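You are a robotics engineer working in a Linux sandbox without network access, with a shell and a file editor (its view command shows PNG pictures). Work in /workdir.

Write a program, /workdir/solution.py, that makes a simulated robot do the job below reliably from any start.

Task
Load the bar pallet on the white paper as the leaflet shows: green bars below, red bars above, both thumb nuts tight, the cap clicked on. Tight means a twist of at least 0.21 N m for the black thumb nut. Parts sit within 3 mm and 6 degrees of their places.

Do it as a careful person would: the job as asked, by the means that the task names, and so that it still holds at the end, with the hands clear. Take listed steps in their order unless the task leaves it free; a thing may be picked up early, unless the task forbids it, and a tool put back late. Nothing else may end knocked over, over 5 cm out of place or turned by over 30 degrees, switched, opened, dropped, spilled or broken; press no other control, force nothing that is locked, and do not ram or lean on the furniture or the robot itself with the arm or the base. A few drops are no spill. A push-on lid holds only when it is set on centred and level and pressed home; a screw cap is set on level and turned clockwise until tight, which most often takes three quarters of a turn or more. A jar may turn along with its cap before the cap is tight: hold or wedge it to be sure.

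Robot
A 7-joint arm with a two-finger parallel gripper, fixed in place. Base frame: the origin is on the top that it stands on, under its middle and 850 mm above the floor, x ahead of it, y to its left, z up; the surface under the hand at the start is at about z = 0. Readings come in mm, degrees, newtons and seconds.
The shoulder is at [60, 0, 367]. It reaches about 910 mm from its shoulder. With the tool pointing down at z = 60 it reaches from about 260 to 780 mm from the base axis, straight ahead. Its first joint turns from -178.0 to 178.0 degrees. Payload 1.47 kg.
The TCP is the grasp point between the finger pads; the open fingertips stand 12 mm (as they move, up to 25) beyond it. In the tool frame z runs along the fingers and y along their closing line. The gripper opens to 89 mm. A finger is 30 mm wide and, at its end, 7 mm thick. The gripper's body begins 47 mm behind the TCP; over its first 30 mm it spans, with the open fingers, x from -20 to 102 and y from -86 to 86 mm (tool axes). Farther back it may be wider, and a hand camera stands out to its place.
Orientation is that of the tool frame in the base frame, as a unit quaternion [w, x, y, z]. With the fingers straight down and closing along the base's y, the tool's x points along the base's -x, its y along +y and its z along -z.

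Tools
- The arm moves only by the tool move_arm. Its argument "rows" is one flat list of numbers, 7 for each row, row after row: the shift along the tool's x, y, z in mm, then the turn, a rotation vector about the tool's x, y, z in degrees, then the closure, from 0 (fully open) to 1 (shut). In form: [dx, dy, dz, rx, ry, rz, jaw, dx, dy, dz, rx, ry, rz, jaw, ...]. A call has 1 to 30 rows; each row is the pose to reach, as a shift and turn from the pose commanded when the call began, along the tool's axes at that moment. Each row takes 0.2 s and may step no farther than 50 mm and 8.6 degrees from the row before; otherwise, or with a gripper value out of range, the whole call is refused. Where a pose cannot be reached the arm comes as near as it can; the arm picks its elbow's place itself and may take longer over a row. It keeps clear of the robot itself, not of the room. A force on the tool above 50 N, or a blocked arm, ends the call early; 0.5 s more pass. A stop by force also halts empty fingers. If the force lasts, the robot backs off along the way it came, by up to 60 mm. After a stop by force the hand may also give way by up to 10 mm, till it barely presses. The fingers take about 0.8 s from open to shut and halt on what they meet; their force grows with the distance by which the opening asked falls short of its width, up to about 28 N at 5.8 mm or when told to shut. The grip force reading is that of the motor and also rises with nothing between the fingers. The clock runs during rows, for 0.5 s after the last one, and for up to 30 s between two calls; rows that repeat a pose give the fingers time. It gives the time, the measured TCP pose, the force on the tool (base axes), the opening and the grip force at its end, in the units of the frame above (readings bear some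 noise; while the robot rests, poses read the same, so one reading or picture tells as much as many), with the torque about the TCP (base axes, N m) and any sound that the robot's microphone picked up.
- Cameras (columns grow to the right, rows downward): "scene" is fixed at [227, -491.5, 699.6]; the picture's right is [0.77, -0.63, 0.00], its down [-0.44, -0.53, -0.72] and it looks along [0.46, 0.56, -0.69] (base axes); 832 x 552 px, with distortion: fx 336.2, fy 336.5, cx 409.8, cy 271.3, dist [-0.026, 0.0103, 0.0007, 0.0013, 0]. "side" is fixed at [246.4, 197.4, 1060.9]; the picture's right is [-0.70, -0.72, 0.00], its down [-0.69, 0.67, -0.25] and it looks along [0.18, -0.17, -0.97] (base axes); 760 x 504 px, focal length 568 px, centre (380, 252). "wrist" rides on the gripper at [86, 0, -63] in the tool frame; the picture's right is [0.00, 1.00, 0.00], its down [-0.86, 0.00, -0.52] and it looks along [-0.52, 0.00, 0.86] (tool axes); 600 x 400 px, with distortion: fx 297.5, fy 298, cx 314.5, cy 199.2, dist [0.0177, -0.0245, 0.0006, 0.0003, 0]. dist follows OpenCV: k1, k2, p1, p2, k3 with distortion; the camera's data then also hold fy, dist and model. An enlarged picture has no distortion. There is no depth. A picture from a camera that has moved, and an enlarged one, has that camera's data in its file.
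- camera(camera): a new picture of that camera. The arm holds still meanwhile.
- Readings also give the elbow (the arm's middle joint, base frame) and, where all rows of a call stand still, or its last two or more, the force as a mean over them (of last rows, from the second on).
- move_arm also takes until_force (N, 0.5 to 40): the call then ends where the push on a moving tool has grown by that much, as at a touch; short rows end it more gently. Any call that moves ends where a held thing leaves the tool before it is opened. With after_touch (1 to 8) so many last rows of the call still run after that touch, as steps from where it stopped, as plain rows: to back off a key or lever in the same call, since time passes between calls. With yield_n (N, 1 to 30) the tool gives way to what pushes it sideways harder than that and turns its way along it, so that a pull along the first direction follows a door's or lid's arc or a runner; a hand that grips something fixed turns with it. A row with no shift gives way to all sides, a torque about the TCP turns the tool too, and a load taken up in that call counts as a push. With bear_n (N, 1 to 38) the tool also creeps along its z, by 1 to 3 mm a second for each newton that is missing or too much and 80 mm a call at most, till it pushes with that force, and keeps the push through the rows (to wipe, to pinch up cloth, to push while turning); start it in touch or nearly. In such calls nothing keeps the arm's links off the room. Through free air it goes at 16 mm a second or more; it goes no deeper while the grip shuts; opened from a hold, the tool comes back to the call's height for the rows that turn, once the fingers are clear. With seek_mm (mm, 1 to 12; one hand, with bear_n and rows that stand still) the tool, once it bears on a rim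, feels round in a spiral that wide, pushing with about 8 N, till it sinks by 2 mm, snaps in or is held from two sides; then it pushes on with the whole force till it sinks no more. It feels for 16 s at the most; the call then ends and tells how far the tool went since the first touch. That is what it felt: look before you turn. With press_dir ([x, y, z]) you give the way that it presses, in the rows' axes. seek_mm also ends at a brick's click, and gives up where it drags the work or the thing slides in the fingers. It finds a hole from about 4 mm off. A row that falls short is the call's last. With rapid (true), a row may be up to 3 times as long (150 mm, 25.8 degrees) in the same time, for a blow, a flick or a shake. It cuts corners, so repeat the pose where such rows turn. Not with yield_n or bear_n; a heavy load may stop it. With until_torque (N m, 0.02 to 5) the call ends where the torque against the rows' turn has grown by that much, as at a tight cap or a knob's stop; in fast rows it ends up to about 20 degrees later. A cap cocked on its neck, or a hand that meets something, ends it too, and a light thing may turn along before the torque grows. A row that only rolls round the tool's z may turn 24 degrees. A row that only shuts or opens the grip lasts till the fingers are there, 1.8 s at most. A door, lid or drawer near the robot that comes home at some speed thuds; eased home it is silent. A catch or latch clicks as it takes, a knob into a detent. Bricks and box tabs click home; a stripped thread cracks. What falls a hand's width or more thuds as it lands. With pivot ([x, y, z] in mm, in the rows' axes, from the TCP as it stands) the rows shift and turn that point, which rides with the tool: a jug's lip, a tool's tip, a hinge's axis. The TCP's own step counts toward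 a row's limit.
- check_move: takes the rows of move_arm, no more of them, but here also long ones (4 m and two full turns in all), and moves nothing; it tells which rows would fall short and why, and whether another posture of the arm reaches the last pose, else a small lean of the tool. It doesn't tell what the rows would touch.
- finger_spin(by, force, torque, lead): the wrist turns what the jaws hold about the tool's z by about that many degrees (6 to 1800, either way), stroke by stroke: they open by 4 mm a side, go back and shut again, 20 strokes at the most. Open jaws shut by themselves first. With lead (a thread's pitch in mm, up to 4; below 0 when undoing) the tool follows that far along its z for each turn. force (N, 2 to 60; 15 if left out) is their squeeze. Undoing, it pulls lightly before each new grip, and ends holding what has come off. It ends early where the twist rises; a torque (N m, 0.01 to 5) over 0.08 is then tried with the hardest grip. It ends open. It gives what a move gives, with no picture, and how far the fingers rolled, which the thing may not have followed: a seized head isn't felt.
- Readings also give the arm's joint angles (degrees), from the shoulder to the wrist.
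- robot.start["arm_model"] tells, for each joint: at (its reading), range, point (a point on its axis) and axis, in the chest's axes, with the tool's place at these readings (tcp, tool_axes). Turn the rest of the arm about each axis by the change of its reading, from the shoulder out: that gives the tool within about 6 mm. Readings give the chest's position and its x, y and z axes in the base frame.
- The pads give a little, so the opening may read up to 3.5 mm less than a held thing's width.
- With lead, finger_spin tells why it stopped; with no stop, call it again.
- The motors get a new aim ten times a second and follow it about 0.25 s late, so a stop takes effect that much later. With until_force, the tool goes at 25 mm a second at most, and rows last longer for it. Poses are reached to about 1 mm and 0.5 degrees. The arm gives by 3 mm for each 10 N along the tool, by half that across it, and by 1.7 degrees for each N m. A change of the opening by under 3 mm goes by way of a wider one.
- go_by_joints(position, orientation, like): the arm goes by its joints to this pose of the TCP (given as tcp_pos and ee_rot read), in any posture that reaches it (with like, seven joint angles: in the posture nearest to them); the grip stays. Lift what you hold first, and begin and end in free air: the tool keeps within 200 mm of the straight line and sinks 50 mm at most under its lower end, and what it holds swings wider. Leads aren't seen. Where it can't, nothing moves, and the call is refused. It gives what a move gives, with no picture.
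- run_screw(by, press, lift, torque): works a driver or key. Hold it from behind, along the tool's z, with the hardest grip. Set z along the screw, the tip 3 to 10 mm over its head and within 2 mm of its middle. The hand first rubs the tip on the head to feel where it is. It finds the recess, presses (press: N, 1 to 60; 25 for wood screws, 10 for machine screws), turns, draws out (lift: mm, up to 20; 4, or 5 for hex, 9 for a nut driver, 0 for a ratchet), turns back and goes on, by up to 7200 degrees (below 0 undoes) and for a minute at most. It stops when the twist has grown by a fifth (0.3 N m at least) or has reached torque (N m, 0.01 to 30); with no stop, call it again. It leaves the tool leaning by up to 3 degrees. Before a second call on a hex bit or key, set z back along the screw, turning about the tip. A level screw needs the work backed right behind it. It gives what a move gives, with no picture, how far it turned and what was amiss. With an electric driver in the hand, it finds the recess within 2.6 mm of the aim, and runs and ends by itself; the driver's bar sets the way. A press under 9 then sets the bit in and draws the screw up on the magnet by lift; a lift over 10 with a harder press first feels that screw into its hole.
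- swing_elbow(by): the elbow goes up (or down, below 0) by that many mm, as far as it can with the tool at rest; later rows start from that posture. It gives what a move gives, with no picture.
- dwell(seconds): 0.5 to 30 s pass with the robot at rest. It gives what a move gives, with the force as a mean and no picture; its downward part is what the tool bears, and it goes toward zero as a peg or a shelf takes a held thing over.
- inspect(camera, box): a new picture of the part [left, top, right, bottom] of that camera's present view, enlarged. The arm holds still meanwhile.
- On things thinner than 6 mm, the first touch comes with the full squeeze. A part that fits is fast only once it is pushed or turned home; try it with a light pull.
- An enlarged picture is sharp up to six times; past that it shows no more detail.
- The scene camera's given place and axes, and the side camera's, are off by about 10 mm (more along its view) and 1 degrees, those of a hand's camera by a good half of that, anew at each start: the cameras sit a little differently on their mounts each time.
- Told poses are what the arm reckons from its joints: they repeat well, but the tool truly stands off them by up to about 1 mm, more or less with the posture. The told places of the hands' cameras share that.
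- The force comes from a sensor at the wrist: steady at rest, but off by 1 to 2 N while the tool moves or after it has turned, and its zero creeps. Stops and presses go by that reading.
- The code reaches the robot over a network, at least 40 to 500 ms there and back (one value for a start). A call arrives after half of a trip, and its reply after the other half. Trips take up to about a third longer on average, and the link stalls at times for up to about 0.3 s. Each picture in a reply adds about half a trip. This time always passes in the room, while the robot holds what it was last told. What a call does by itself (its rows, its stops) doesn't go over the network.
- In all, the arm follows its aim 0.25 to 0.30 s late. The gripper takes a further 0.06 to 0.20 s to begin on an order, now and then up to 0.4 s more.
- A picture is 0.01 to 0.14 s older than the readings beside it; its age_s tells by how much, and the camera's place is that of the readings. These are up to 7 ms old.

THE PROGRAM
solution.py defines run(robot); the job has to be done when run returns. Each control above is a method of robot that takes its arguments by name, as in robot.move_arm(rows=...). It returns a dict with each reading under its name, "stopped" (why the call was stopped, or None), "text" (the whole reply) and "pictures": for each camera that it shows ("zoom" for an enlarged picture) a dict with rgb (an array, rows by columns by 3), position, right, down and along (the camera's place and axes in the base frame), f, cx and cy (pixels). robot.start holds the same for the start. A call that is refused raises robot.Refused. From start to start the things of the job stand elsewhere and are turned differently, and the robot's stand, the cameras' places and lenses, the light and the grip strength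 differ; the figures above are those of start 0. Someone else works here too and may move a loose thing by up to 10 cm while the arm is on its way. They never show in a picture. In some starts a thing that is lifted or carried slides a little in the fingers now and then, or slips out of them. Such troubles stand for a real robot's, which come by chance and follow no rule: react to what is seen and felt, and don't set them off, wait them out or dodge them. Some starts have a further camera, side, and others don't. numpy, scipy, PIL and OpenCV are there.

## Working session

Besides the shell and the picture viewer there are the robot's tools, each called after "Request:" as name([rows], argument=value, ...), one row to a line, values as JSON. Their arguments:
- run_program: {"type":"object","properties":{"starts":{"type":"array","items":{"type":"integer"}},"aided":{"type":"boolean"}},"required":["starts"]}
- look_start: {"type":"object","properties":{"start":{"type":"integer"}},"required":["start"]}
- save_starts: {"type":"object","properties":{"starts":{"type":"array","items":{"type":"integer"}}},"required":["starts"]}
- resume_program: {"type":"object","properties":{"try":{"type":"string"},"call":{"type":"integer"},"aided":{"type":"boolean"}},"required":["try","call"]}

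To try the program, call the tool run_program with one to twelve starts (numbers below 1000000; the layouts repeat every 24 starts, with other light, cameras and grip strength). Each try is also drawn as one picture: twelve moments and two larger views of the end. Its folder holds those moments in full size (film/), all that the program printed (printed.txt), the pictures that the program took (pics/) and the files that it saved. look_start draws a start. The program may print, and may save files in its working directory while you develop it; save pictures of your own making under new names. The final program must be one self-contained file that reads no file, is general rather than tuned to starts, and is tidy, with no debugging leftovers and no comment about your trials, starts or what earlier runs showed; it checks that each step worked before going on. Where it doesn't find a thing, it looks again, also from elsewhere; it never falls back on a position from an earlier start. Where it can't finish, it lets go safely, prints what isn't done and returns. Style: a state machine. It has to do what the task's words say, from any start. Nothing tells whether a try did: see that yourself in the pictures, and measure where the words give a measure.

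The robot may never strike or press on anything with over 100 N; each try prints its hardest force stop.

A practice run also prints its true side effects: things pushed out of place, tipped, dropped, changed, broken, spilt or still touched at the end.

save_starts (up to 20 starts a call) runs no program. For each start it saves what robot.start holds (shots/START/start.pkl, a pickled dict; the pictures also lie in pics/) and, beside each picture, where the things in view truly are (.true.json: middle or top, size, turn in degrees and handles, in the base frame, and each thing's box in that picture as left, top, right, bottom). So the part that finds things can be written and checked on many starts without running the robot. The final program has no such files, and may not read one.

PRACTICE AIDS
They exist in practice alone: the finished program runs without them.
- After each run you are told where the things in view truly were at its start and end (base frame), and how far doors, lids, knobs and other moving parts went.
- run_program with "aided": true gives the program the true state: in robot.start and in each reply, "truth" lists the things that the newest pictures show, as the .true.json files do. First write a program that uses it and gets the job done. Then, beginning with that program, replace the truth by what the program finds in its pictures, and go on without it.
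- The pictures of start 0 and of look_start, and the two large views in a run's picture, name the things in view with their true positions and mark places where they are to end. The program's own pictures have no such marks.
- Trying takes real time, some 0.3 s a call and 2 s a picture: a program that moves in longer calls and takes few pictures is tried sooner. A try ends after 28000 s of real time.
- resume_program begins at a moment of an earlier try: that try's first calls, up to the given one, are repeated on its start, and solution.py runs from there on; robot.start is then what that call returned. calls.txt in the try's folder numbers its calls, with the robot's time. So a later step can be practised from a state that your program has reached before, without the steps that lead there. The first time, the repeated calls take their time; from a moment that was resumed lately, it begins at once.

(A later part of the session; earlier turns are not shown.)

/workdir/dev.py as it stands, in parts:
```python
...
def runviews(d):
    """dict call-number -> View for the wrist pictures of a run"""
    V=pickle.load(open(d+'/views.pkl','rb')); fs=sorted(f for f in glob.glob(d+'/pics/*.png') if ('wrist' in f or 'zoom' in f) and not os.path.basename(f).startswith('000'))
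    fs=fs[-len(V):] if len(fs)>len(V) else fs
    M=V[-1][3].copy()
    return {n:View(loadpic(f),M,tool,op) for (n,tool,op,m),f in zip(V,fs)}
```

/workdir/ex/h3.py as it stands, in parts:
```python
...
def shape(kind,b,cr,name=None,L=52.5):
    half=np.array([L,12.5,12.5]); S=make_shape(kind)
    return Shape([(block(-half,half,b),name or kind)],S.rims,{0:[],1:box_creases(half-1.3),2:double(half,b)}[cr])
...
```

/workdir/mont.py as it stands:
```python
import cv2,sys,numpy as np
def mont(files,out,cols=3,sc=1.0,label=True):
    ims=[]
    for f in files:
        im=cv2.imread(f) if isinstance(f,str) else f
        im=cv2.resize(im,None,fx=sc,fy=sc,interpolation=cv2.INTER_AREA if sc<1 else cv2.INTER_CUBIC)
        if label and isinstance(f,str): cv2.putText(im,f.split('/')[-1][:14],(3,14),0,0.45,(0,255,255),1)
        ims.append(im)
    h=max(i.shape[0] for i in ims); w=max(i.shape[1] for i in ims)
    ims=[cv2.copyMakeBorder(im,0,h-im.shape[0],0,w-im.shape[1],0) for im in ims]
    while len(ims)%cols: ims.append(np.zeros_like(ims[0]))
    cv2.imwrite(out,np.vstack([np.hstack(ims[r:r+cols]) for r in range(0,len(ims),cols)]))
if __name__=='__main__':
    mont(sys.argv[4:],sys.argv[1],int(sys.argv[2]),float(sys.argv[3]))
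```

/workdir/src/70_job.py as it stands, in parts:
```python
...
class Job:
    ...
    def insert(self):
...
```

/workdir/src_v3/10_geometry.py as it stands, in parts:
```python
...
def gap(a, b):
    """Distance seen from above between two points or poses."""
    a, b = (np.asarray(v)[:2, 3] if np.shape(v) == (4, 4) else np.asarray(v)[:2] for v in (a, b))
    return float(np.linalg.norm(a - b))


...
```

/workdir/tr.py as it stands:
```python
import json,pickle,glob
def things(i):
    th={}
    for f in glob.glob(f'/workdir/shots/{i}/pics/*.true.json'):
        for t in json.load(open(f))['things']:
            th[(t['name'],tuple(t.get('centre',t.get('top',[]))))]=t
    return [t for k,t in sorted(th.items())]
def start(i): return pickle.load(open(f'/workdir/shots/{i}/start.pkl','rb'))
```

```bash
cd /workdir && cat src/70_job.py
```

```text
# ---------------------------------------------------------------- the job

SURVEY_HEIGHT = 380.0
SURE = 0.55  # the share of a part's outline that has to lie on edges
SNUG_TORQUE = 0.2
NUT_TORQUES = (0.37, 0.35, 0.32)
THREAD_PITCH = 1.5


class State(enum.Enum):
    SURVEY = enum.auto()    # look over the whole work area
    CHOOSE = enum.auto()    # choose the leaflet's next part and a grasp
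    APPROACH = enum.auto()  # look at it closely
    PICK = enum.auto()
    SET_DOWN = enum.auto()  # put it down for a better grip
    ALIGN = enum.auto()     # bring its hole over the pin
    INSERT = enum.auto()
    TIGHTEN = enum.auto()
    PRESS = enum.auto()
    CHECK = enum.auto()     # let go and see that it sits
    FINISH = enum.auto()
    END = enum.auto()


def distinct(parts):
    """The best sighting of each part."""
    kept = []
    for part in sorted(parts, key=lambda p: -p.share):
        if not any(other.kind == part.kind and overlap(part.kind, other.pose, part.pose) for other in kept):
            kept.append(part)
    return kept


class Job:
    """The state machine: each state is the method of its name and returns the next state."""

    def __init__(self, robot):
        self.arm = Arm(robot)
        self.chain = self.arm.chain
        self.bench = Bench(self.chain)
        self.target = self.grasp = self.held = self.pin = self.goal = None
        self.barred = []  # tool poses that didn't work
        self.tries = collections.Counter()  # visits to each state since the last part was seated

    def run(self):
        state = State.SURVEY
        while state is not State.END:
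            self.tries[state] += 1
            if self.tries[state] > (4 if state is State.SURVEY else 14):
                state = State.FINISH
            state = getattr(self, state.name.lower())()

    # Moving about

    def go(self, goal):
        """Travel through free air. Large turns are made over the middle of the work area."""
        joints = self.chain.posture(goal)
        if joints is None:
            return False
        if abs(joints[6] - self.arm.joints[6]) > 60:
            for place, roll in ((self.arm.aim[:3, 3], self.arm.joints[6]), (goal[:3, 3], joints[6])):
                free = self.bench.open_air(place)
                if gap(free, place) > 25:
                    stop = hand_down((*free[:2], max(free[2], 200)), self.chain.bearing(free) - np.clip(roll, -160, 160))
                    self.arm.travel(stop, self.chain.posture(stop))
        return self.arm.travel(goal, joints)

    def rise(self):
        """Draw the hand back along the fingers to the cruising height."""
        if self.arm.aim[2, 3] < CRUISE - 30:
            self.arm.move(backed_off(self.arm.aim), step=25)

    def holding(self):
        return self.held is not None and abs(self.arm.opening - GRIP[self.target.kind][0]) < 5

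    def lost(self):
        """The part has left the fingers: look for it."""
        self.held = None
        self.arm.grip(GRIP[self.target.kind][2])
        self.arm.shift(max(CRUISE - self.arm.aim[2, 3], 10) * UP, step=20)
        return State.SURVEY

    # Looking

    def look_from(self, station, side, height=SURVEY_HEIGHT):
        self.go(hand_down((*station[:2], height), self.chain.bearing(station) + side))
        return self.arm.look()

    def sightings(self, view, known):
        """The parts that a picture may show. Small ones count only once they have been enlarged."""
        bench, found, hunches = self.bench, [], 0
        for part in detect(view, HALF, bench.cover()):
            if self.chain.radius(part.middle) > 840 or bench.in_stack(part):
                continue
            if part.kind in ROUND:
                if any(other.kind == part.kind and gap(other.middle, part.middle) < 15 for other in known):
                    continue
                if part.share < 0.55:
                    if part.kind != bench.next_step()[0] or bench.beyond(part.middle) > 100 or hunches == 3:
                        continue
                    hunches += 1
                close = [self.arm.zoom(view, part.middle, 70)]
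                part = fit_level(part.kind, part.pose, close)
                part = part if part.share > 0.8 else fit_askew(part, close)
            if part.share > 0.3 or part.kind in ROUND:
                found.append(part)
        return found

    def look_round(self, station, looks, views, seen):
        for side, height in looks:
            views.append(self.look_from(station, side, height))
            seen += self.sightings(views[-1], seen)

    def move_over_bars(self):
        """Bring the hand above the bars, as the fixed cameras show them."""
        arm = self.arm
        leads = [pose[:3, 3] for view in arm.fixed_views() for kind in BARS for pose in guess(view, kind)[:5]]
        leads = [lead for lead in leads if self.chain.radius(lead) < 760] or [arm.aim[:3, 3]]
        station = self.chain.within(np.median(leads, 0), 330, 480)
        self.bench.stations = [station]
        for place in (arm.aim[:3, 3], station):
            arm.move(frame((*place[:2], SURVEY_HEIGHT), arm.aim[:3, :3]))

    def calibrate(self, views, seen):
        """Find how the hand camera really sits, from parts that it saw from several sides."""
        parts = [Part(part.kind, part.pose) for part in distinct(seen) if part.share > 0.62 and part.kind not in ROUND]
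        for reach in (8, 3) if parts else ():
            fit_together(parts, views, (8, 8, 3, 0.7, 0.7, 3), reach, mount_slack=(5, 5, 5, 0.7, 0.7, 0.7))

    def take_stock(self, views, seen):
        """Keep the sightings on which the pictures agree."""
        bench, cover, parts = self.bench, self.bench.cover(), []
        for first in distinct(seen):
            if first.kind in ROUND:
                part = fit(first.kind, first.pose, views + first.views, (8, 8, 6, 1, 1, 1), 8, cover=cover)
                sure = first.share + part.agreed > (1.48 if self.tries[State.SURVEY] < 3 else 1.2)
            else:
                part = fit_level(first.kind, first.pose, views, cover)
                if part.share < SURE and first.kind == bench.next_step()[0]:
                    part = fit_askew(part, first.views + [v for v in views if v is not first.views[0]], cover)
                sure = part.share > SURE and part.agreed > 0.35
            if sure and not bench.in_stack(part):
                parts.append(part)
        pallets = [part for part in parts if part.kind == "pallet" and part.share > 0.65 and part.score > 150]
        bench.pallet = max(pallets, key=lambda p: p.score, default=bench.pallet) or find_tipped_pallet(views)
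        bench.loose = [part for part in distinct(parts) if part.kind != "pallet"]
        for part in bench.loose + [bench.pallet] * bool(bench.pallet):
            bench.widen(part)

    def look_closely(self, view):
        """Bring up to date the loose parts that a close picture shows; returns the target if it is there."""
        bench, target, cover = self.bench, self.target, self.bench.cover()
        kind, views = target.kind, [view]
        found = [part for part in distinct(detect(view, {kind, *BARS}, cover)) if part.share > 0.3
                 and gap(part.middle, view.eye) < 260 and bench.beyond(part.middle) < 130 and not bench.in_stack(part)]
        near = [part for part in found if part.kind == kind and gap(part.middle, target.middle) < 25]
        if kind in ROUND:
            views = [self.arm.zoom(view, (near + [target])[0].middle, 70)]
        options = [fit(kind, pose, views, (5, 5, 2.5, 0.7, 0.7, 0.1 if kind in ROUND else 3), 4, cover=cover)
                   for pose in [part.pose for part in near] + [target.pose]]
        part = max(options, key=lambda p: p.share + (0.1 if p is options[0] else 0))
        if kind in ROUND:
            part = right_way_round(part, views, (5, 5, 3, 0.7, 0.7, 0.7))
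        if (near or part.share > 0.3) and (part.share < (0.8 if kind in ROUND else SURE) or tilt_of(part.pose) > 4):
            self.arm.shift(30 * UP + 45 * unit(bench.open_air(part.middle) - part.middle + (0.1, 0, 0)) * (1, 1, 0))
            views.append(self.arm.look())
            if kind in ROUND:
                views[-1] = self.arm.zoom(views[-1], part.middle, 80)
            part = fit_askew(fit(kind, part.pose, views, (5, 5, 3, 0.7, 0.7, 2), 4, cover=cover), views, cover)
        found = [other for other in found if other.share > (0.8 if other.kind in ROUND else SURE) and other not in near]
        there = part.share > (0.68 if kind in ROUND else 0.45)
        found += [part] * bool(there)
        bench.loose = found + [old for old in bench.loose if old is not target and not any(
            new.kind == old.kind and overlap(old.kind, old.pose, new.pose) for new in found)]
        return part if there else None

    def see_held(self, view):
        """Measure how the part sits in the fingers, also if it has slid or turned in them."""
        tool, kind = self.arm.pose, self.target.kind
        expected, axes = tool @ self.held, tool[:3, :3]
        views = [self.arm.zoom(view, expected[:3, 3], 60) if kind in ROUND else view]
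        part = fit(kind, expected, views, (4, 0.8, 3, 0.3, 0.3, 0.4), 5, axes)
        slides = [(0, 0)] if part.share > 0.7 else itertools.product((0, -10, 10), (0, -9, 9, -20, 20, -35, 35, -60, 60))
        pad = tool @ frame((0, 0, 18))
        starts = [pad @ frame((x, 0, 0), turn((0, pitch, 0))) @ inverse(pad) @ expected for x, pitch in slides]
        starts += [upside_down(part)] if kind in ROUND else []
        free = max((fit(kind, pose, views, (8, 1, 6, 3, 8, 2), 7, axes) for pose in starts), key=lambda p: p.score)
        if free.score > part.score + 0.07 * abs(free.score) and not alike(free.pose, part.pose, 3, 2):
            part = free
        if part.share > 0.4:
            self.held = inverse(tool) @ part.pose
        return part

    def see_pallet(self, view, others):
        """Measure where the pallet stands, also if it has been moved; returns whether it was seen."""
        bench, known = self.bench, self.bench.pallet
        in_front = [part.corners for part in others]

        def fitted(pose, reach):
            cover = in_front + [carry(pose @ inverse(known.pose), corners) for corners in bench.cover()]
            return fit("pallet", pose, [view], (6, 6, 0.1, 0.05, 0.05, 3), reach, cover=cover)

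        pallet = fitted(known.pose, 5)
        if pallet.share < 0.6:
            starts = [pose if pose[:3, 0] @ known.pose[:3, 0] > 0 else half_turn(pose) for pose in guess(view, "pallet")]
            starts += [known.pose @ frame((x, y, 0)) for x in (-40, -20, 0, 20, 40) for y in (-20, 0, 20)]
            starts = [shifted(pose, (known.middle[2] - pose[2, 3]) * UP) for pose in starts if gap(pose, known.pose) < 130]
            pallet = max([pallet] + [fitted(fitted(pose, 14).pose, 4) for pose in starts], key=lambda p: p.score)
        if pallet.share > 0.5:
            bench.pallet = pallet
            bench.widen(pallet)
        return pallet.share > 0.5

    def see_on_pin(self, view, expected):
        """The part on its pin, about so far above its seat; None if it isn't there."""
        kind, seat = self.target.kind, self.bench.seat(self.target.kind, self.pin)
        views = [self.arm.zoom(view, seat[:3, 3] + expected * UP, 70) if kind in ROUND else view]
        slack = (0.7, 0.7, 6, 0.5, 0.5, 0.1 if kind in ROUND else 3)
        part = max((fit(kind, shifted(seat, lift * UP), views, slack, 4) for lift in (expected, expected + 5, 0)),
                   key=lambda p: p.share)
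        return part if part.share > 0.35 and gap(part.middle, seat) < 3.5 else None

    # The states

    def survey(self):
        bench, views, seen = self.bench, [], []
        first = not bench.stations
        if first:
            self.move_over_bars()
        else:
            self.arm.grip(FULL_OPENING)
        left, right = ((90, -90), (0, 165), (45, -135), (135, -45))[(self.tries[State.SURVEY] - 1) % 4]
        self.look_round(bench.stations[0], [(left, SURVEY_HEIGHT), (right, SURVEY_HEIGHT)], views, seen)
        for kinds in (("pallet",), PLATES):
            places = [part for part in seen if part.kind in kinds and part.share > 0.65]
            if places:
                bench.stations[1:] = [self.chain.within(max(places, key=lambda p: p.share).middle, 330, 520)]
                break
        looks = [(right, SURVEY_HEIGHT), (right, 210), (left, 210), (left, SURVEY_HEIGHT)]
        self.look_round(bench.stations[-1], looks, views, seen)
        if first:
            self.calibrate(views, seen)
        self.take_stock(views, seen)
        bench.grounds = [free_ground(view, []) for view in views]
        return State.CHOOSE if bench.pallet else State.SURVEY

    def choose(self):
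        bench = self.bench
        kind, pins = bench.next_step()
        if kind is None:
            return State.FINISH
        parts = [part for part in bench.loose if part.kind == kind]
        for part, pin in itertools.product(parts, pins) if kind == "nut" else ():
            if gap(part.middle, bench.seat(kind, pin)) < 5 and part.middle[2] > bench.seat(kind, pin)[2, 3] - 5:
                self.target, self.pin = part, pin
                bench.loose.remove(part)
                return State.TIGHTEN
        in_the_way = [part for part in parts if overlap("pallet", bench.pallet.pose, part.pose)]
        for choice in (in_the_way, [part for part in parts if part not in in_the_way]):
            best = np.inf
            for part in sorted(choice, key=lambda p: abs(self.chain.radius(p.middle) - 420)):
                cost, grasp = bench.plan(part, self.arm.aim, self.barred, best - 0.5)
                if grasp is not None:
                    best, self.grasp, self.target = cost, grasp, part
            if best < np.inf:
                return State.APPROACH
        self.barred = []
        return State.SURVEY

    def approach(self):
        arm = self.arm
        tool = self.target.pose @ self.grasp
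        if arm.opening < GRIP[self.target.kind][1] - 8:
            arm.grip(GRIP[self.target.kind][1])
        if not self.go(backed_off(tool)):
            self.barred.append(tool)
            return State.CHOOSE
        hover = arm.aim
        part = self.look_closely(arm.look())
        grasp = self.bench.plan(part, hover, self.barred)[1] if part else None
        if grasp is None:
            return State.CHOOSE
        self.target, self.grasp = part, grasp
        if not alike(backed_off(part.pose @ grasp), arm.aim, 30, 16) and not self.go(backed_off(part.pose @ grasp)):
            self.barred.append(part.pose @ grasp)
            return State.CHOOSE
        return State.PICK

    def pick(self):
        arm, part = self.arm, self.target
        tool = part.pose @ self.grasp
        arm.set_opening(GRIP[part.kind][1])
        if not alike(backed_off(tool), arm.aim, 8, 3):
            arm.move(backed_off(tool))
        if arm.move(tool @ frame((0, 0, -42)), step=25) and arm.can_move(tool):
            arm.move(tool, step=5, until_force=7)
        off = carry(inverse(tool), arm.pose[:3, 3])
        if alike(arm.pose, tool, 3.5, 2):
            arm.grip(0)
            self.held = frame(-off * (1, 0, 1)) @ inverse(self.grasp)
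        if not self.holding():
            self.held = None
            if self.tries[State.PICK] > 1:
                self.barred.append(tool)
            arm.grip(GRIP[part.kind][1])
            self.rise()
            return State.APPROACH
        self.bench.loose.remove(part)
        arm.move(arm.aim @ frame((0, 0, -30)), step=12)
        way_out = self.bench.way_out(Part(part.kind, arm.aim @ self.held))
        if way_out.any():
            arm.shift(way_out, step=15)
        self.rise()
        return State.ALIGN

    def set_down(self):
        arm, bench, kind = self.arm, self.bench, self.target.kind
        if not self.holding():
            return self.lost()
        visit = self.tries[State.SET_DOWN]
        view = self.look_from(bench.stations[visit // 2 % len(bench.stations) - 1], 90 * (-1) ** visit, 300)
        if not self.holding():
            return self.lost()
        part = self.see_held(view)
        places = bench.resting_places(kind, self.held, bench.grounds + [free_ground(view, [part.corners])])
        places = [tool for tool in places if not any(alike(tool, other, 70, 30) for other in self.barred)]
        tool = next((tool for tool in places[:4] if self.go(backed_off(tool)) or not self.holding()), None)
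        if tool is None or not self.holding():
            return State.SET_DOWN
        if not (arm.can_move(tool) and arm.move(shifted(tool, 40 * UP), step=25)):
            self.barred.append(tool)
            self.rise()
            return State.SET_DOWN
        if arm.move(shifted(tool, 8 * UP), step=5, until_force=5):
            arm.move(shifted(tool, -6 * UP), step=2, until_force=4)
        if not self.holding():
            return self.lost()
        if arm.pose[2, 3] - tool[2, 3] > 14:
            self.barred.append(tool)
            self.rise()
            return State.SET_DOWN
        pose = arm.pose @ self.held
        if kind not in ROUND or tilt_of(pose) < 35:
            pose = flat(*pose[:2, 3], arm.pose[2, 3] - tool[2, 3] + HALF[kind][2], yaw_of(pose) * (kind not in ROUND))
        bench.loose.append(Part(kind, pose))
        self.held = None
        arm.grip(GRIP[kind][1])
        self.rise()
        return State.CHOOSE

    def align(self):
        arm, bench, kind = self.arm, self.bench, self.target.kind
        if not self.holding():
            return self.lost()
        if not square(kind, inverse(self.held)):
            return State.SET_DOWN
        cost, self.pin, goal = bench.placing(kind, self.held, bench.next_step()[1], bench.obstacles())
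        if cost == np.inf:
            return State.SET_DOWN
        hover = hover_over(goal, kind, self.held)
        if kind in PLATES:
            hover = bench.beside(hover)
        if not (alike(hover, arm.aim, 30, 16) or self.go(shifted(hover, 20 * UP))) or not arm.move(hover):
            return State.SET_DOWN if self.tries[State.ALIGN] % 3 == 0 else State.ALIGN
        view = arm.look()
        if not self.holding():
            return self.lost()
        part = self.see_held(view)
        if part.share < 0.4:
            return State.SET_DOWN
        if not self.see_pallet(view, [part]):
            view = self.look_from(bench.stations[-1], 90 * (-1) ** self.tries[State.ALIGN])
            self.see_pallet(view, [Part(kind, arm.pose @ self.held)])
            return State.ALIGN
        seat = bench.seat(kind, self.pin)
        if kind in ROUND:
            seat = seat @ flat(0, 0, 0, yaw_of(inverse(seat) @ part.pose))
        self.goal = seat @ inverse(self.held)
        if not (alike(self.goal, goal, 7, 3) and square(kind, inverse(self.held))):
            return State.ALIGN
        return State.INSERT if kind not in PLATES or arm.move(hover_over(self.goal, kind, self.held)) else State.ALIGN

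    def insert(self):
        arm, kind, goal = self.arm, self.target.kind, self.goal
        entry = PINS[0 if kind in PLATES else self.pin][2] - self.bench.seat(kind, self.pin)[2, 3] + HALF[kind][2]
        arm.move(shifted(goal, (entry + 5) * UP), step=8)
        for attempt, push in enumerate((4, 4) if kind in ROUND else (7, 13, 13)):
            fast = kind not in ROUND and arm.aim[2, 3] > goal[2, 3] + 9
            touched = fast and not arm.move(shifted(goal, 6 * UP), step=5, until_force=push)
            touched = touched or not arm.move(shifted(goal, -5 * UP), step=2, until_force=push)
            if not self.holding():
                return self.lost()
            height = arm.pose[2, 3] - goal[2, 3]
            if not touched or height > entry + 4:
                break
            if kind in ROUND and height < entry - 3:
                return State.TIGHTEN if kind == "nut" else State.PRESS
            if kind not in ROUND and (abs(height) < 3.5 or (attempt and height < entry - 2 * HALF[kind][2] - 3)):
                return State.CHECK
            on_top = height > entry - 4
            if attempt == (0 if on_top else 1):
                arm.feel_in(6, 4 if on_top else 2)
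                arm.shift(2 * UP)
        return self.draw_off()

    def draw_off(self):
        """Lift the part off the pin for another try; one that binds is let go, so as not to drag the pallet."""
        arm = self.arm
        lift = hover_over(self.goal, self.target.kind, self.held)[2, 3] - arm.aim[2, 3]
        arm.shift(min(lift, 4) * UP)
        return State.ALIGN if arm.shift(max(lift - 4, 1) * UP, step=5, until_force=9) else State.CHECK

    def tighten(self):
        """Turn the nut down, gripping it anew each time at the height at which it is seen."""
        arm, bench = self.arm, self.bench
        self.held, height, tight = None, 8.0, False
        for _ in range(8):
            seat = bench.seat("nut", self.pin)[:3, 3]
            arm.grip(GRIP["nut"][1])
            if gap(arm.aim, seat) < 10:
                arm.unwind(WOUND)
            arm.shift(25 * UP)
            grip = hand_down((0, 0, tip_reach(GRIP["nut"][0]) - 4), self.chain.bearing(seat) - WOUND)
            self.go(shifted(grip, seat + (height + 28) * UP))
            view = arm.look()
            self.see_pallet(view, [Part("nut", frame(seat + height * UP))])
            nut = self.see_on_pin(view, height)
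            if nut is None:
                return self.lost()
            height = nut.middle[2] - seat[2]
            if tight and height < 2:
                return State.CHECK
            arm.move(shifted(grip, bench.seat("nut", self.pin)[:3, 3] + height * UP), step=5, until_force=7)
            snug = arm.spin(np.clip(360 * height / THREAD_PITCH + 400, 400, 1500), SNUG_TORQUE, THREAD_PITCH)
            height = max(height - arm.reading.get("fingers rolled", 0) / 360 * THREAD_PITCH, 0)
            # The last strokes are short, because little more than this twist turns the pallet along.
            tight = snug and any(arm.spin(12, torque, 0) for torque in NUT_TORQUES)
        return State.FINISH

    def press(self):
        arm = self.arm
        arm.heard = ""
        for push in (24, 32, 39):
            arm.move(shifted(self.goal, -14 * UP), step=2, until_force=push)
            if "snap" in arm.heard or "click" in arm.heard:
                arm.shift((arm.pose[2, 3] - arm.aim[2, 3]) * UP)
                return State.CHECK
            arm.shift(3 * UP)
        arm.shift(30 * UP, step=8)
        return State.ALIGN

    def check(self):
        arm, bench, kind = self.arm, self.bench, self.target.kind
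        self.held = None
        if arm.opening < GRIP[kind][2] - 2:
            arm.grip(GRIP[kind][2])
        arm.shift(max(CRUISE - arm.aim[2, 3], 10) * UP, step=20)
        view = arm.look()
        self.see_pallet(view, [Part(kind, bench.seat(kind, self.pin))])
        part = self.see_on_pin(view, 0)
        if part is None or abs(part.middle[2] - bench.seat(kind, self.pin)[2, 3]) > (3 if kind in ROUND else 7):
            return State.TIGHTEN if part and kind == "nut" else State.SURVEY
        bench.seated.append((kind, self.pin))
        self.barred = []
        self.tries.clear()
        return State.CHOOSE

    def finish(self):
        """Let go of anything still held, draw the hand clear and tell how far the job got."""
        arm = self.arm
        if self.holding():
            self.set_down()
        if self.holding():
            arm.shift(-arm.aim[2, 3] * UP, step=5, until_force=5)
            arm.grip(GRIP[self.target.kind][1])
        if arm.aim[2, 3] < 220:
            arm.shift((220 - arm.aim[2, 3]) * UP, step=25)
        missing = collections.Counter(kind for kind, _, pins in LEAFLET for pin in pins
                                      if (kind, pin) not in self.bench.seated)
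        if missing:
            print("Not done. Still to put on:", ", ".join(f"{count} x {kind}" for kind, count in missing.items()))
        else:
            print("Done: the pallet is loaded, both nuts are tight and the cap has clicked on.")
        return State.END


def run(robot):
    Job(robot).run()
```

```bash
cd /workdir && cat ex/debug.py dev.py ex/sub.py ex/mkres.py ex/c1.py ex/c3.py ex/v1.py; cat ex/sum.sh ex/ins.sh ex/tig.sh ex/seg.sh
```

```text
# ---- development log (not part of the final program)
import pickle as _pk, time as _time
np.set_printoptions(suppress=True,precision=1,linewidth=200)
_LOG=open('log.txt','w'); _N=[0]; _VIEWS=[]
def L(*a): print(' '.join(map(str,a)).replace('np.float64',''),file=_LOG,flush=True)
def P6(T): return np.r_[T[:3,3],turn_of(T)].round(1)
def PD(T): return '%s y%.1f t%.1f'%(T[:3,3].round(1),yaw_of(T),min(tilt_of(T),180-tilt_of(T)))
class _Spy:
    def __init__(s,r): s.r=r; s.start=r.start; s.Refused=r.Refused; s.pic=0
    def __getattr__(s,n):
        f=getattr(s.r,n)
        def g(**k):
            try: r=f(**k)
            except s.r.Refused as e: L('   #',_N[0],n,'REFUSED',str(e)[:150]); raise
            _N[0]+=1
            if n in('camera','inspect'): L('   #%d'%_N[0],n,k); return r
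            if n=='check_move':
                if 'every row' not in r['text']: L('   #%d'%_N[0],'check',r['text'][:200])
                return r
            if n=='dwell': return r
            kk={a:b for a,b in k.items() if a not in('rows','position','orientation','like','press_dir')}
            extra={a:b for a,b in r.items() if not a.startswith('stopped') and a not in('stopped','text','t','tcp_pos','ee_rot','force','torque','opening','grip_force','joint angles','elbow','chest position','chest axes','pictures','truth','stops so far','mean force',"joints allow a turn about the tool's z of")}
            L('   #%d %.0fs'%(_N[0],r['t']),n[:6],np.array(r['tcp_pos']),'F',np.array(r['force']),'o',r['opening'],kk or '',np.array(r['joint angles']).round().astype(int) if n in('go_by_joints','finger_spin') else '',('STOP '+r['stopped'].replace('the force on the tool changed by as much as was asked; the commanded pose now lies on the ro','touch')[:70]) if r['stopped'] else '',extra or '')
            return r
        return g
def _wrap(name):
    f=getattr(Job,name)
    def g(self,*a,**k):
        if name.upper() in State.__members__: L(name.upper(),self.target.kind if self.target else '')
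        t=_time.process_time(); r=f(self,*a,**k)
        b=self.bench
        if name=='survey':
            L('  mount',P6(self.arm.mount).tolist(),'pallet',b.pallet and (PD(b.pallet.pose),round(b.pallet.share,2),round(b.pallet.score)))
            for p in b.loose: L('   ',p.kind,PD(p.pose),round(p.share,2),round(p.agreed,2))
        if name in('choose','approach') and r in(State.APPROACH,State.PICK) and self.target and self.grasp is not None: L('  target',self.target.kind,PD(self.target.pose),round(self.target.share,2),'tool',PD(self.target.pose@self.grasp),'cpu %.1f'%(_time.process_time()-t))
        if name=='see_held' and r: L('  held',P6(self.held@hand_down((0,0,0),0 if self.held[0,0]>0 else 180)) if self.target.kind not in ROUND else (self.held[:3,3].round(1),self.held[:3,2].round(3).tolist()),round(r.share,2))
        if name=='see_pallet': L('  pallet',r,PD(b.pallet.pose),round(b.pallet.share,2))
        if name=='align' and r is State.INSERT: L('  pin',self.pin,'goal',PD(self.goal))
        if name=='see_on_pin': L('  on pin',r and round(r.middle[2]-b.seat(self.target.kind,self.pin)[2,3],1),r and (round(r.share,2),carry(inverse(b.seat(self.target.kind,self.pin)),r.middle)[:2].round(1).tolist()))
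        if name=='check':
            _pk.dump(dict(mount=self.arm.mount,bench={k:[(p.kind,p.pose,p.share) for p in v] if k=='loose' else (v.kind,v.pose,v.share) if k=='pallet' else v for k,v in vars(b).items() if k not in('chain','grounds')}),open('state%d.pkl'%_N[0],'wb'))
        return r
    setattr(Job,name,g)
for _n in [s.name.lower() for s in State if s.name!='END']+['see_held','see_pallet','see_on_pin']: _wrap(_n)
_look=Arm.look
def _look2(self,box=None):
    v=_look(self,box); _VIEWS.append((_N[0],v.tool,v.opening,v.mount.copy())); _pk.dump(_VIEWS,open('views.pkl','wb')); return v
Arm.look=_look2
_run=run
def run(robot):
    try: _run(_Spy(robot))
    except Exception:
        import traceback; L(traceback.format_exc()); raise
import glob,json,pickle,sys,os,time
import numpy as np, cv2
from mont import mont
from tr import things,start
for _f in sorted(glob.glob('/workdir/src/*.py')): exec(compile(open(_f).read(),_f,'exec'))
np.set_printoptions(suppress=True,precision=2,linewidth=170)
def loadpic(f):
    p=json.load(open(f.replace('.png','.json'))); p['rgb']=cv2.imread(f)[...,::-1]; return p
def draw(view,parts,sc=1,cover=(),text=True):
    im=cv2.resize(np.clip(view.rgb,0,255).astype(np.uint8)[...,::-1].copy(),None,fx=sc,fy=sc,interpolation=cv2.INTER_CUBIC)
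    H=view.heights(cover)
    for part in parts:
        pts,px,n,c=outline(SHAPE[part.kind],part.pose,view,H)
        if len(px)==0: continue
        o,cl=find_edges(view,px,n,c,2.0)
        for p,nn,oo,k in zip(px,n,o,cl):
            q=((p+.5)*sc-.5); cv2.circle(im,(int(round(q[0])),int(round(q[1]))),0 if sc<1.5 else 1,(255,255,0) if abs(oo)<1.0 and k>.2 else (255,0,255),-1)
        if text:
            q=px.min(0)*sc; cv2.putText(im,'%s%d'%(part.kind[0],part.share*100),(int(q[0]),int(q[1])+8),0,.4,(0,255,255),1)
    return im
KN={'green':'green anodised bar','red':'red anodised bar','nut':'black thumb nut','cap':'blue cap','strap':'white strap','divider':'yellow divider','pallet':'bar pallet'}
def truth(i,kind):
    T=things(i%24); r=[np.array(t['centre']) for t in T if t['name']==KN[kind]]
    if kind=='pallet' and not r:
        d=[t for t in T if t['name']=='yellow divider'][0]; r=[carry(flat(*d['centre'][:2],0,d['yaw']),[163,-295,0])]
    return r
def runviews(d):
    """dict call-number -> View for the wrist pictures of a run"""
    V=pickle.load(open(d+'/views.pkl','rb')); fs=sorted(f for f in glob.glob(d+'/pics/*.png') if ('wrist' in f or 'zoom' in f) and not os.path.basename(f).startswith('000'))
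    fs=fs[-len(V):] if len(fs)>len(V) else fs
    M=V[-1][3].copy()
    return {n:View(loadpic(f),M,tool,op) for (n,tool,op,m),f in zip(V,fs)}
def sub(f,a,b,n=1):
    f='/workdir/src/'+f.replace('src/',''); s=open(f).read(); assert s.count(a)>=1,(f,a); assert n==0 or s.count(a)==1,('many',f,a); open(f,'w').write(s.replace(a,b))
def between(f,a,b,new):
    """replace from the start of a up to the start of b"""
    f='/workdir/src/'+f.replace('src/',''); s=open(f).read(); i=s.index(a); j=s.index(b,i+1) if b else len(s); open(f,'w').write(s[:i]+new+s[j:])
import sys,pickle,base64
run,n,state=sys.argv[1:4]
S=pickle.load(open(f'/workdir/runs/{run}/state{n}.pkl','rb')); st=pickle.load(open(f"/workdir/shots/{int(run.split('start')[1])%24}/start.pkl",'rb'))
open('/workdir/tmp/resume.py','w').write(f'''
import base64 as _b64
_S=_pk.loads(_b64.b64decode({base64.b64encode(pickle.dumps(S))!r}))
_MODEL={dict(arm_model=st['arm_model'],**{'chest position':list(st['chest position'])})!r}
def _resume(self):
    self.arm.mount[:]=_S['mount']; b=self.bench
    for k,v in _S['bench'].items():
        if k=='loose': b.loose=[Part(a,p) for a,p,s in v]
        elif k=='pallet': b.pallet=Part(v[0],v[1])
        else: setattr(b,k,v)
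    self.arm.set_opening(self.arm.opening)
    state=State.{state}
    while state is not State.END:
        self.tries[state]+=1
        if self.tries[state]>(4 if state is State.SURVEY else 14): state=State.FINISH
        state=getattr(self,state.name.lower())()
Job.run=_resume
_chain=Chain.__init__
Chain.__init__=lambda s,st:_chain(s,st if 'arm_model' in st else _MODEL)
''')
import sys,glob; sys.path.insert(0,'/workdir')
from dev import *
def survey_of(d):
    A=runviews(d); M=np.eye(4); ks=sorted(A); V=[]; 
    for k in ks:
        v=A[k]; v.mount=M
        if v.focal[0]<320: V.append(v)
        if len(V)==6: break
    return V,M,pickle.load(open(d+'/views.pkl','rb'))[-1][3]
if __name__=='__main__':
  for d in sys.argv[1:]:
    V,M,old=survey_of('runs/'+d); seen=[p for v in V for p in detect(v,[k for k in HALF if k not in ROUND]) if p.share>.3 and gap(p.middle,(60,0))<840]
    rough_mount(seen); r=np.r_[M[:3,3],turn_of(M)]
    parts=[Part(p.kind,p.pose) for p in distinct(seen) if p.share>.62]
    for reach in (5,3): fit_together(parts,V,(8,8,3,.7,.7,3),reach,mount_slack=(5,5,5,.7,.7,.7))
    P=[p for p in parts if p.kind=='pallet' and p.share>.65]; near=P[0].middle if P else None
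    T=find_tipped_pallet(V) if not P else None
    if T: near=T.middle
    print(d,r.round(1),np.r_[M[:3,3],turn_of(M)].round(1),'old',np.r_[old[:3,3],turn_of(old)].round(1),'agreed %.2f'%np.median([p.agreed for p in parts]),'z %.1f'%np.median([p.middle[2] for p in parts if p.kind in BARS and p.middle[2]<14] or [0]),T and (round(T.share,2),round(T.agreed,2)),near is not None and (near[:2].round(),find_paper(V,near)[:2].round()),flush=True)
import sys; sys.path.insert(0,'/workdir')
from dev import *
import dev
for d,near in (('016_start11',(473,167)),('016_start4',(217,453)),('016_start14',(331,25)),('016_start10',(453,-217)),('014_start6',(363,129)),('014_start8',(352,142)),('014_start12',(326,128)),('014_start16',(362,121)),('014_start21',(336,122))):
    V=[v for v in runviews('runs/'+d).values() if v.focal[0]<320][:6]; out=[]
    for dev.PAPER in ((286,190),(294,194),(280,180)):
        t=time.time(); out.append(find_paper(V,np.array([*near,0.]))[:2].round().tolist())
    print(d,near,out,'%.1fs'%(time.time()-t))
import sys; sys.path.insert(0,'/workdir')
from dev import *
def bench_of(d,n):
    S=pickle.load(open(f'{d}/state{n}.pkl','rb')); b=Bench(Chain(start(int(d.split('start')[1])%24)))
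    for k,v in S['bench'].items():
        if k=='loose': b.loose=[Part(a,p) for a,p,s in v]
        elif k=='pallet': b.pallet=Part(v[0],v[1])
        else: setattr(b,k,v)
    return b
if __name__=='__main__':
    ims=[]
    for d,n,st in (('runs/011_start2',286,271),('runs/011_start2',302,271)):
        V=runviews(d); b=bench_of(d,st); v=V[n]
        strap=Part('strap',v.tool@frame((0,-.6,19.8),np.diag([1,-1,-1.])))
        cover=b.cover()+[strap.corners]
        p=fit('pallet',b.pallet.pose,[v],(6,6,.1,.05,.05,3),5,cover=cover); print(p.middle,p.share)
        ims.append(draw(v,[p],1.5,cover))
    mont(ims,'tmp/a.png',2)
#!/bin/bash
# compact state trace of runs
for d in "$@"; do echo "== $d"; awk '/^[A-Z_]+ /{s=$1; if(s=="CHOOSE"){printf " |"} else printf " %s", (s=="SURVEY"||s=="SET_DOWN"||s=="FINISH"||s=="TIGHTEN"||s=="PRESS")?s:substr(s,1,2)} /target/{if(s=="CHOOSE")printf "%s",substr($2,1,1)} /seek_mm/{printf "~"} /on pin/{printf "(%s)",$3} /REFUSED/{printf "!R"} /thud/{printf "!THUD"} /passed its limit/{printf "!50N"} /out of reach/{printf "!OOR"} /Traceback/{printf "!CRASH"} END{print ""}' $d/log.txt | sed 's/AP PI AL IN CH/./g; s/AP PI AL IN~ CH/~/g'; done
#!/bin/bash
# one line per align/insert/check
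awk '/^   #[0-9]/{n=substr($1,2)+0} /^ALIGN/{printf "\n#%d %s",n,$2} /^  held/{$1="";printf " H%s",$0} /^  pallet/{$1="";$2=($2=="True")?"":"NOT";printf " P%s",$0} /^  pin/{printf " pin%s",$2} /seek_mm/{s=$0; sub(/.*first touch.: /,"",s); printf " SEEK%s",s} /on pin/{printf " ON %s",$3} /^SURVEY|^SET_DOWN|^TIGHTEN/{printf " %s",$1}' /workdir/runs/$1/log.txt | sed 's/  */ /g; s/ t0\.[0-9]//g; s/\[ /[/g; s/ \]/]/g' | cut -c1-${2:-230}; echo
#!/bin/bash
for d in "$@"; do echo "== $d"; awk '/^TIGHTEN/{t=1;printf "  T:"} /^CHECK|^SURVEY|^FINISH/{if(t)print ""; t=0} t&&/^  pallet/{match($0,/y-?[0-9.]+/); printf " %s",substr($0,RSTART,RLENGTH)} t&&/on pin/{printf "(%s)",$3} t&&/finger/{s=$0; match(s,/.torque.: [0-9.]+/); q=substr(s,RSTART+10,RLENGTH-10); match(s,/rolled.: [-0-9.]+/); r=substr(s,RSTART+9,RLENGTH-11); match(s,/strokes.: [0-9]+/); k=substr(s,RSTART+10,RLENGTH-10); printf " [%s:%s/%s%s]",q,r,k,(s~/asked for/)?"T":(s~/STOP/)?"?":""}' $d/log.txt; done
#!/bin/bash
# seg.sh dir from to : log lines between call numbers
awk -v a=$2 -v b=$3 '/^   #[0-9]/{n=substr($1,2)+0} n>=a&&n<=b' /workdir/runs/$1/log.txt | grep -v " camera \| inspect " | sed "s/'until_force': /uf/; s/stopped in row/row/; s/'//g; s/  */ /g; s/move_a/mv/; s/go_by_/go/; s/touchw.*/touch/" | cut -c1-${4:-150}
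```

```bash
cd /workdir && ex/tig.sh runs/016_start{0,7,10,13,19,22,23}; cat runs/016_*/log.txt | grep "^  pallet" | awk '{print $NF}' | sort -n | awk '{a[NR]=$1} END{print NR; for(p=0;p<=10;p++) printf "%s ", a[int(1+(NR-1)*p*p/100)]; print ""}'; ex/seg.sh 016_start0 340 420 170 | grep -A22 -m1 "^TIGHTEN"
```

```text
== runs/016_start0
  T: y46.5(9.1) [0.2:1140/7] y46.6(4.4) [0.2:1029/8T] [0.37:12/1] [0.35:1/2T] y45.5(0.1)
  T: y45.0(8.6) [0.2:1170/7] y45.0(3.9) [0.2:1018/8T] [0.37:1/2T] y45.2(-0.3)
== runs/016_start7
  T: y90.2(9.8) [0.2:1130/7] y90.2(4.5) [0.2:1053/8T] [0.37:12/2] [0.35:12/1] [0.32:1/2T] y87.7(0.5)
  T: y86.9(9.0) [0.2:1170/7] y86.9(4.4) [0.2:993/8T] [0.37:12/1] [0.35:1/2T] y85.7(0.3)
== runs/016_start10
  T: y-4.4(6.9) [0.2:1170/7] y-4.4(2.5) [0.2:1002/7] y-4.3(-1.5) [0.2:2/2T] [0.37:12/1] [0.35:0/2T] y-5.2(-1.8)
  T: y-4.9(7.3) [0.2:1180/7] y-5.2(2.4) [0.2:987/6] y-5.1(-1.4) [0.2:1/2T] [0.37:0/2T] y-7.7(-1.6)
== runs/016_start13
  T: y91.3(8.5) [0.2:1180/7] y91.0(3.8) [0.2:1003/8T] [0.37:1/2T] y91.7(0.4)
  T: y90.8(9.0) [0.2:1171/7] y90.5(4.0) [0.2:995/8T] [0.37:1/2T] y89.6(0.1)
== runs/016_start19
  T: y48.9(8.5) [0.2:1170/7] y48.9(3.7) [0.2:993/8T] [0.37:0/2T] y49.2(-0.3)
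  T: y49.4(9.1) [0.2:1180/7] y49.3(4.1) [0.2:950/7T] [0.37:1/2T] y49.7(-0.5)
== runs/016_start22
  T: y0.7(8.9) [0.2:1180/7] y1.3(3.9) [0.2:1002/8T] [0.37:0/2T] y-0.0(-0.1)
  T: y7.6(9.7) [0.2:1170/7] y7.5(4.4) [0.2:993/8T] [0.37:12/1] [0.35:1/2T] y7.6(0.0)
== runs/016_start23
  T: y87.5(9.1) [0.2:1180/7] y87.8(4.5) [0.2:1003/8T] [0.37:1/2T] y72.2(None)
403
0.5 0.59 0.64 0.71 0.77 0.8 0.83 0.86 0.87 0.89 0.99 
TIGHTEN nut
 #393 814s mv [520.6 232.8 116. ] F [ 0.4 -0.1 -0.1] o 44.8 
 #394 815s mv [520.5 232.9 116. ] F [ 0.2 -0.1 0. ] o 44.8 
 #395 816s mv [520.5 233. 116. ] F [ 0.2 -0.3 -0.2] o 44.8 
 #396 817s mv [519.9 232.6 140.4] F [-0.1 -0.1 -0.3] o 44.8 
 #397 818s go [521.5 231. 141. ] F [ 0.1 -0.1 0. ] o 44.8 [ 25 25 2 118 -1 38 -79] 
 pallet True [472.3 163.2 -1.7] y45.0 t0.1 0.73
 on pin 8.6 ((0.99), [1.0, 0.5])
 #401 823s mv [520.9 230.8 113.6] F [-0.1 0.1 -0.1] o 44.8 {uf7} 
 #402 888s finger [520. 230.9 108.3] F [0. 0.2 0.3] o 46.4 {by: 1500, force: 15, torque: 0.2, lead: 1.5} [ 59 34 -33 117 31 38 169] {fingers rolled: 1170.0, strokes: 7}
 #403 890s mv [520. 230.9 108.3] F [-0.2 0.5 0.2] o 45.6 
 #404 892s mv [520.2 231.7 108.7] F [-0.2 0.1 -0.6] o 45.6 
 #405 894s mv [520.1 231. 108.4] F [-0.1 0. -0.3] o 45.6 
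 #406 895s mv [519.5 230.6 133.5] F [-0.1 0.1 -0.6] o 45.6 
 #407 897s go [520.9 230.7 135.8] F [ 0.1 0. -0.3] o 45.6 [ 26 25 0 118 0 37 -80] 
 pallet True [472.4 163. -1.7] y45.0 t0.1 0.74
 on pin 3.9 ((0.99), [0.7, 0.7])
 #411 902s mv [520.6 230.8 108.3] F [ 0. -0.1 0.2] o 45.6 {uf7} 
 #412 973s finger [520.5 231.3 104.7] F [-0.2 0. -0.2] o 47.7 {by: 1334, force: 15, torque: 0.2, lead: 1.5} [ 24 29 3 118 -3 34 0] STOP the twist at the wrist rose to the
 #413 986s finger [520.5 231.2 104.7] F [ 0.1 -0.1 -0.3] o 45.1 {by: 12, force: 15, torque: 0.37} [ 26 29 1 118 -2 34 8] STOP the twist at the wrist rose to the torque as
 #414 987s mv [520.5 231.2 104.7] F [ 0. -0.1 -0.3] o 45.1 
 #415 988s mv [521. 231.5 104.6] F [-0.1 -0.1 0.2] o 45.6 
 #416 991s mv [519.5 232.3 104.2] F [0. 0.1 0.2] o 45.6 
```

View /workdir/tmp/tip.png

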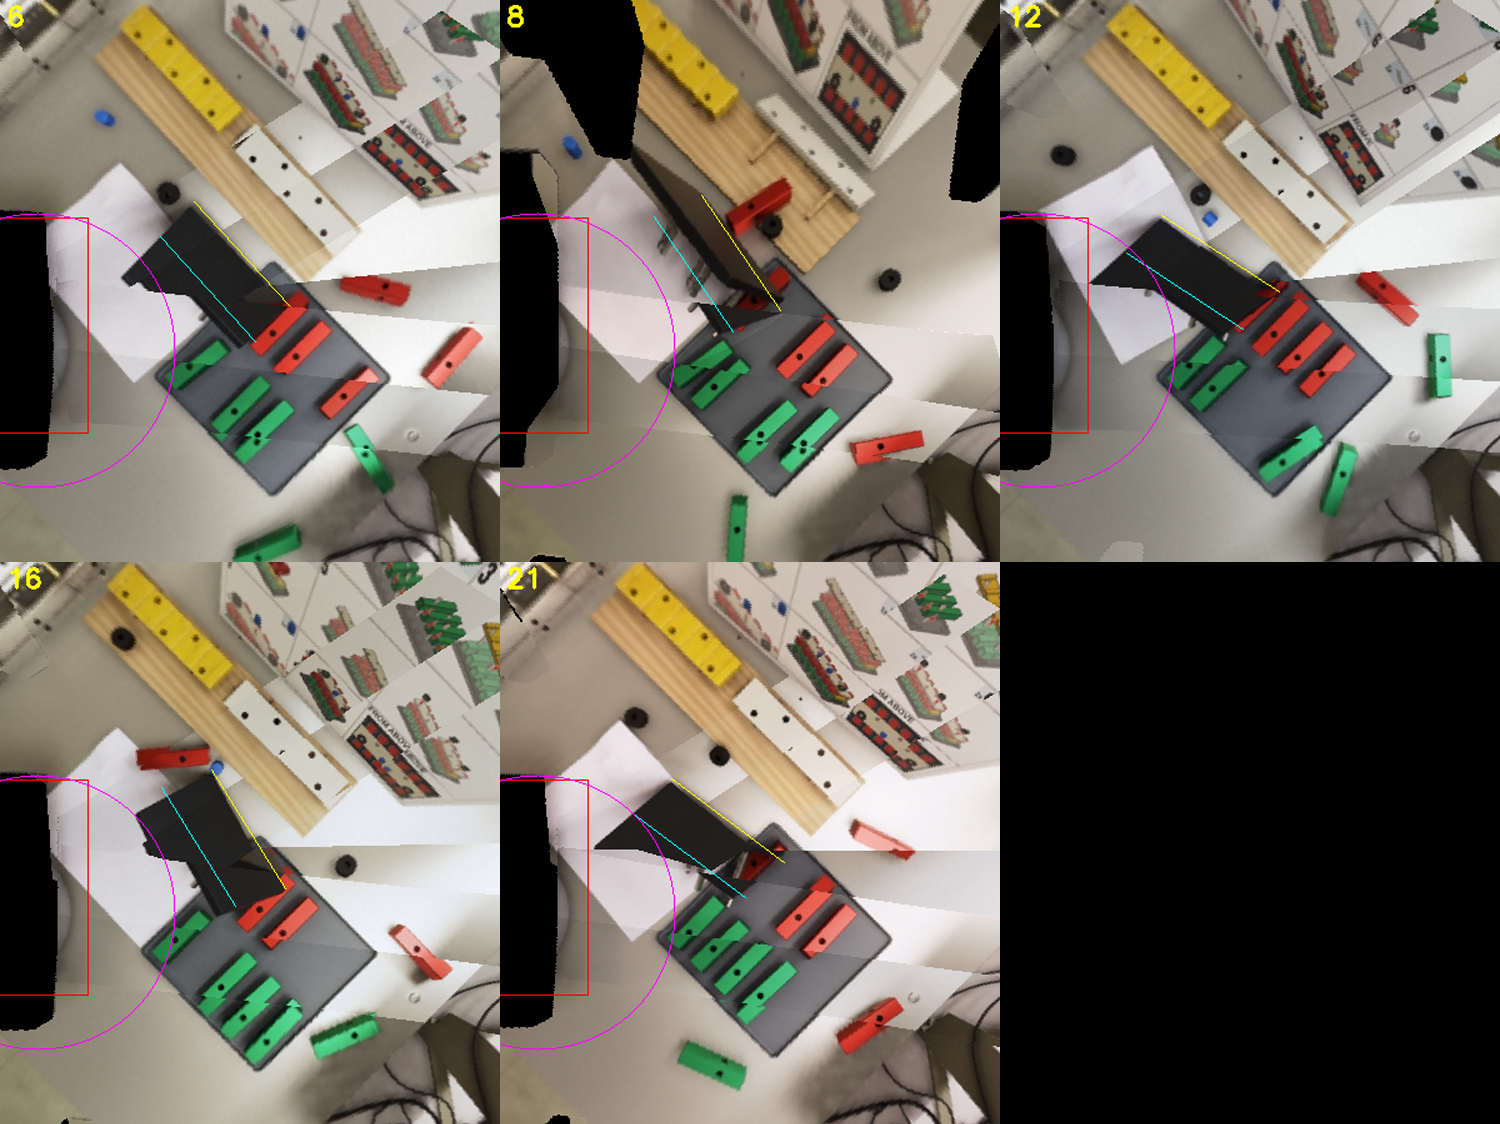

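```bash
cd /workdir
for s in 0 7; do grep -B4 -A3 -m2 seek_mm runs/016_start$s/log.txt | sed "s/'until_force': /uf/; s/stopped in row/row/; s/'//g; s/  */ /g; s/move_a/mv/; s/touchw.*/touch/" | cut -c1-170; done
cat > ex/q1.py <<'E'
import sys; sys.path.insert(0,'/workdir')
from dev import *
V=runviews('runs/016_start0'); ks=sorted(V); ims=[]
for k in ks:
    v=V[k]
    if v.focal[0]<320 and v.tool[2,3]<215 and gap(v.tool,(473,167))<60: ims.append(cv2.resize(np.clip(255*(v.rgb/255)**.5,0,255).astype(np.uint8)[...,::-1],None,fx=1.2,fy=1.2))
mont(ims[1:3],'tmp/a.png',2)
E
python3 ex/q1.py
```

```text
 pin 2 goal [462. 177.4 46.9] y-44.8 t0.0
INSERT green
 #85 149s mv [461.8 177.3 129.8] F [ 0.1 0. -1.5] o 24.8 
 #86 150s mv [462.4 177.1 125.8] F [ 1. -0.8 -1. ] o 24.8 {uf7} STOP row 3: touch
 #87 159s mv [463.4 175.9 48.1] F [-0.5 -0.5 0.4] o 24.8 {bear_n: 6, seek_mm: 4} STOP row 5: it sank and bears again, or is held from two sides; {the tool went since the 
 #88 160s mv [463. 175.7 49.6] F [ 0.1 -0.3 -1.8] o 24.8 
 #89 162s mv [463.5 176.4 48.2] F [ 0. -0.9 0.5] o 24.8 {uf13} STOP row 5: touch
CHECK green
--
INSERT green
 #109 200s mv [518.3 236.8 133.7] F [ 0.3 0.1 -1.6] o 24.8 
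 #110 202s mv [517.8 237.5 110.9] F [-1.2 -0.3 0.8] o 24.8 {uf7} STOP row 7: touch
 #111 204s mv [517.8 237.5 110.9] F [-0.8 -0.3 0.6] o 24.8 {uf13} STOP row 3: touch
 #112 215s mv [513.6 237.3 47.4] F [0.5 0.7 0. ] o 24.8 {bear_n: 6, seek_mm: 2} STOP row 5: it sank and bears again, or is held from two sides; {the tool went since the f
 #113 216s mv [513.3 237.5 48.4] F [ 0.7 0.7 -2.1] o 24.8 
 #114 219s mv [515. 238. 47.4] F [-1.5 -0.2 0.1] o 24.8 {uf13} STOP row 5: touch
CHECK green
 pin 1 goal [234.2 313.9 49.4] y179.9 t0.1
INSERT green
 #114 193s mv [233.9 313.6 119.8] F [ 1.1 1.3 -4.8] o 24.8 
 #115 194s mv [234.3 314. 118.2] F [-0.2 -0.2 -1.5] o 24.8 {uf7} STOP row 2: touch
 #116 205s mv [232.4 313.6 51.1] F [-0.2 0. -1.4] o 24.8 {bear_n: 6, seek_mm: 4} STOP row 5: it sank and bears again, or is held from two sides; {the tool went since the 
 #117 206s mv [232.4 313.7 52.4] F [-0.4 0. -1.1] o 24.8 
 #118 207s mv [232.6 313.9 50.5] F [-0.8 -0.5 0.9] o 24.8 {uf13} STOP row 5: touch
CHECK green
--
INSERT green
 #144 249s mv [198.2 437.3 134. ] F [-0.5 -0.1 -1.8] o 24.8 
 #145 251s mv [198.1 437.3 113.1] F [ 0.2 -0.5 0.3] o 24.8 {uf7} STOP row 7: touch
 #146 252s mv [197.8 437.2 112.2] F [ 0.1 -0.3 -1.1] o 24.8 {uf13} STOP row 3: touch
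 #147 260s mv [197.8 436.5 49.3] F [ 0.4 0. -1.6] o 24.8 {bear_n: 6, seek_mm: 2} STOP row 5: it sank and bears again, or is held from two sides; {the tool went since the 
 #148 261s mv [197.7 436.8 50.9] F [ 0.2 0.2 -1.5] o 24.8 
 #149 263s mv [197.9 437.3 49. ] F [ 0.2 -0.8 -0.1] o 24.8 {uf13} STOP row 4: touch
CHECK green
```

Request:
look_start(start=16)

```text
t: 0.0
tcp_pos: [323.5, -210.7, 302.7]
ee_rot: [0.001, 0.002, 1.0, 0.0]
force: [0.0, 0.0, 0.0]
torque: [0.0, 0.0, 0.0]
opening: 88.8
grip_force: 0.1
joint angles: [-52.5, -25.2, 12.8, 144.8, 6.3, 59.9, 136.1]
elbow: [22.2, 68.9, 654.0]
chest position: [0.2, 0.0, 366.9]
chest axes: [[1.0, 0.0, 0.0], [0.0, 1.0, 0.0], [0.0, 0.0, 1.0]]
pictures: runs/017_start16/pics/000_scene.png, runs/017_start16/pics/000_wrist.png, runs/017_start16/pics/000_side.png
```

```bash
cd /workdir && python3 - <<'E'
import cv2,sys
sys.path.insert(0,'.')
from mont import mont
a=cv2.imread('tmp/a.png'); b=cv2.imread('runs/017_start16/pics/000_side.png'); print(a.shape,b.shape)
b=cv2.resize(b[60:400,130:640],None,fx=1440/510*.7,fy=1440/510*.7)
import numpy as np
out=np.zeros((a.shape[0]+b.shape[0],max(a.shape[1],b.shape[1]),3),np.uint8); out[:a.shape[0],:a.shape[1]]=a; out[a.shape[0]:,:b.shape[1]]=b
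cv2.imwrite('tmp/b.png',out)
E
```

```text
(480, 1440, 3) (504, 760, 3)
```

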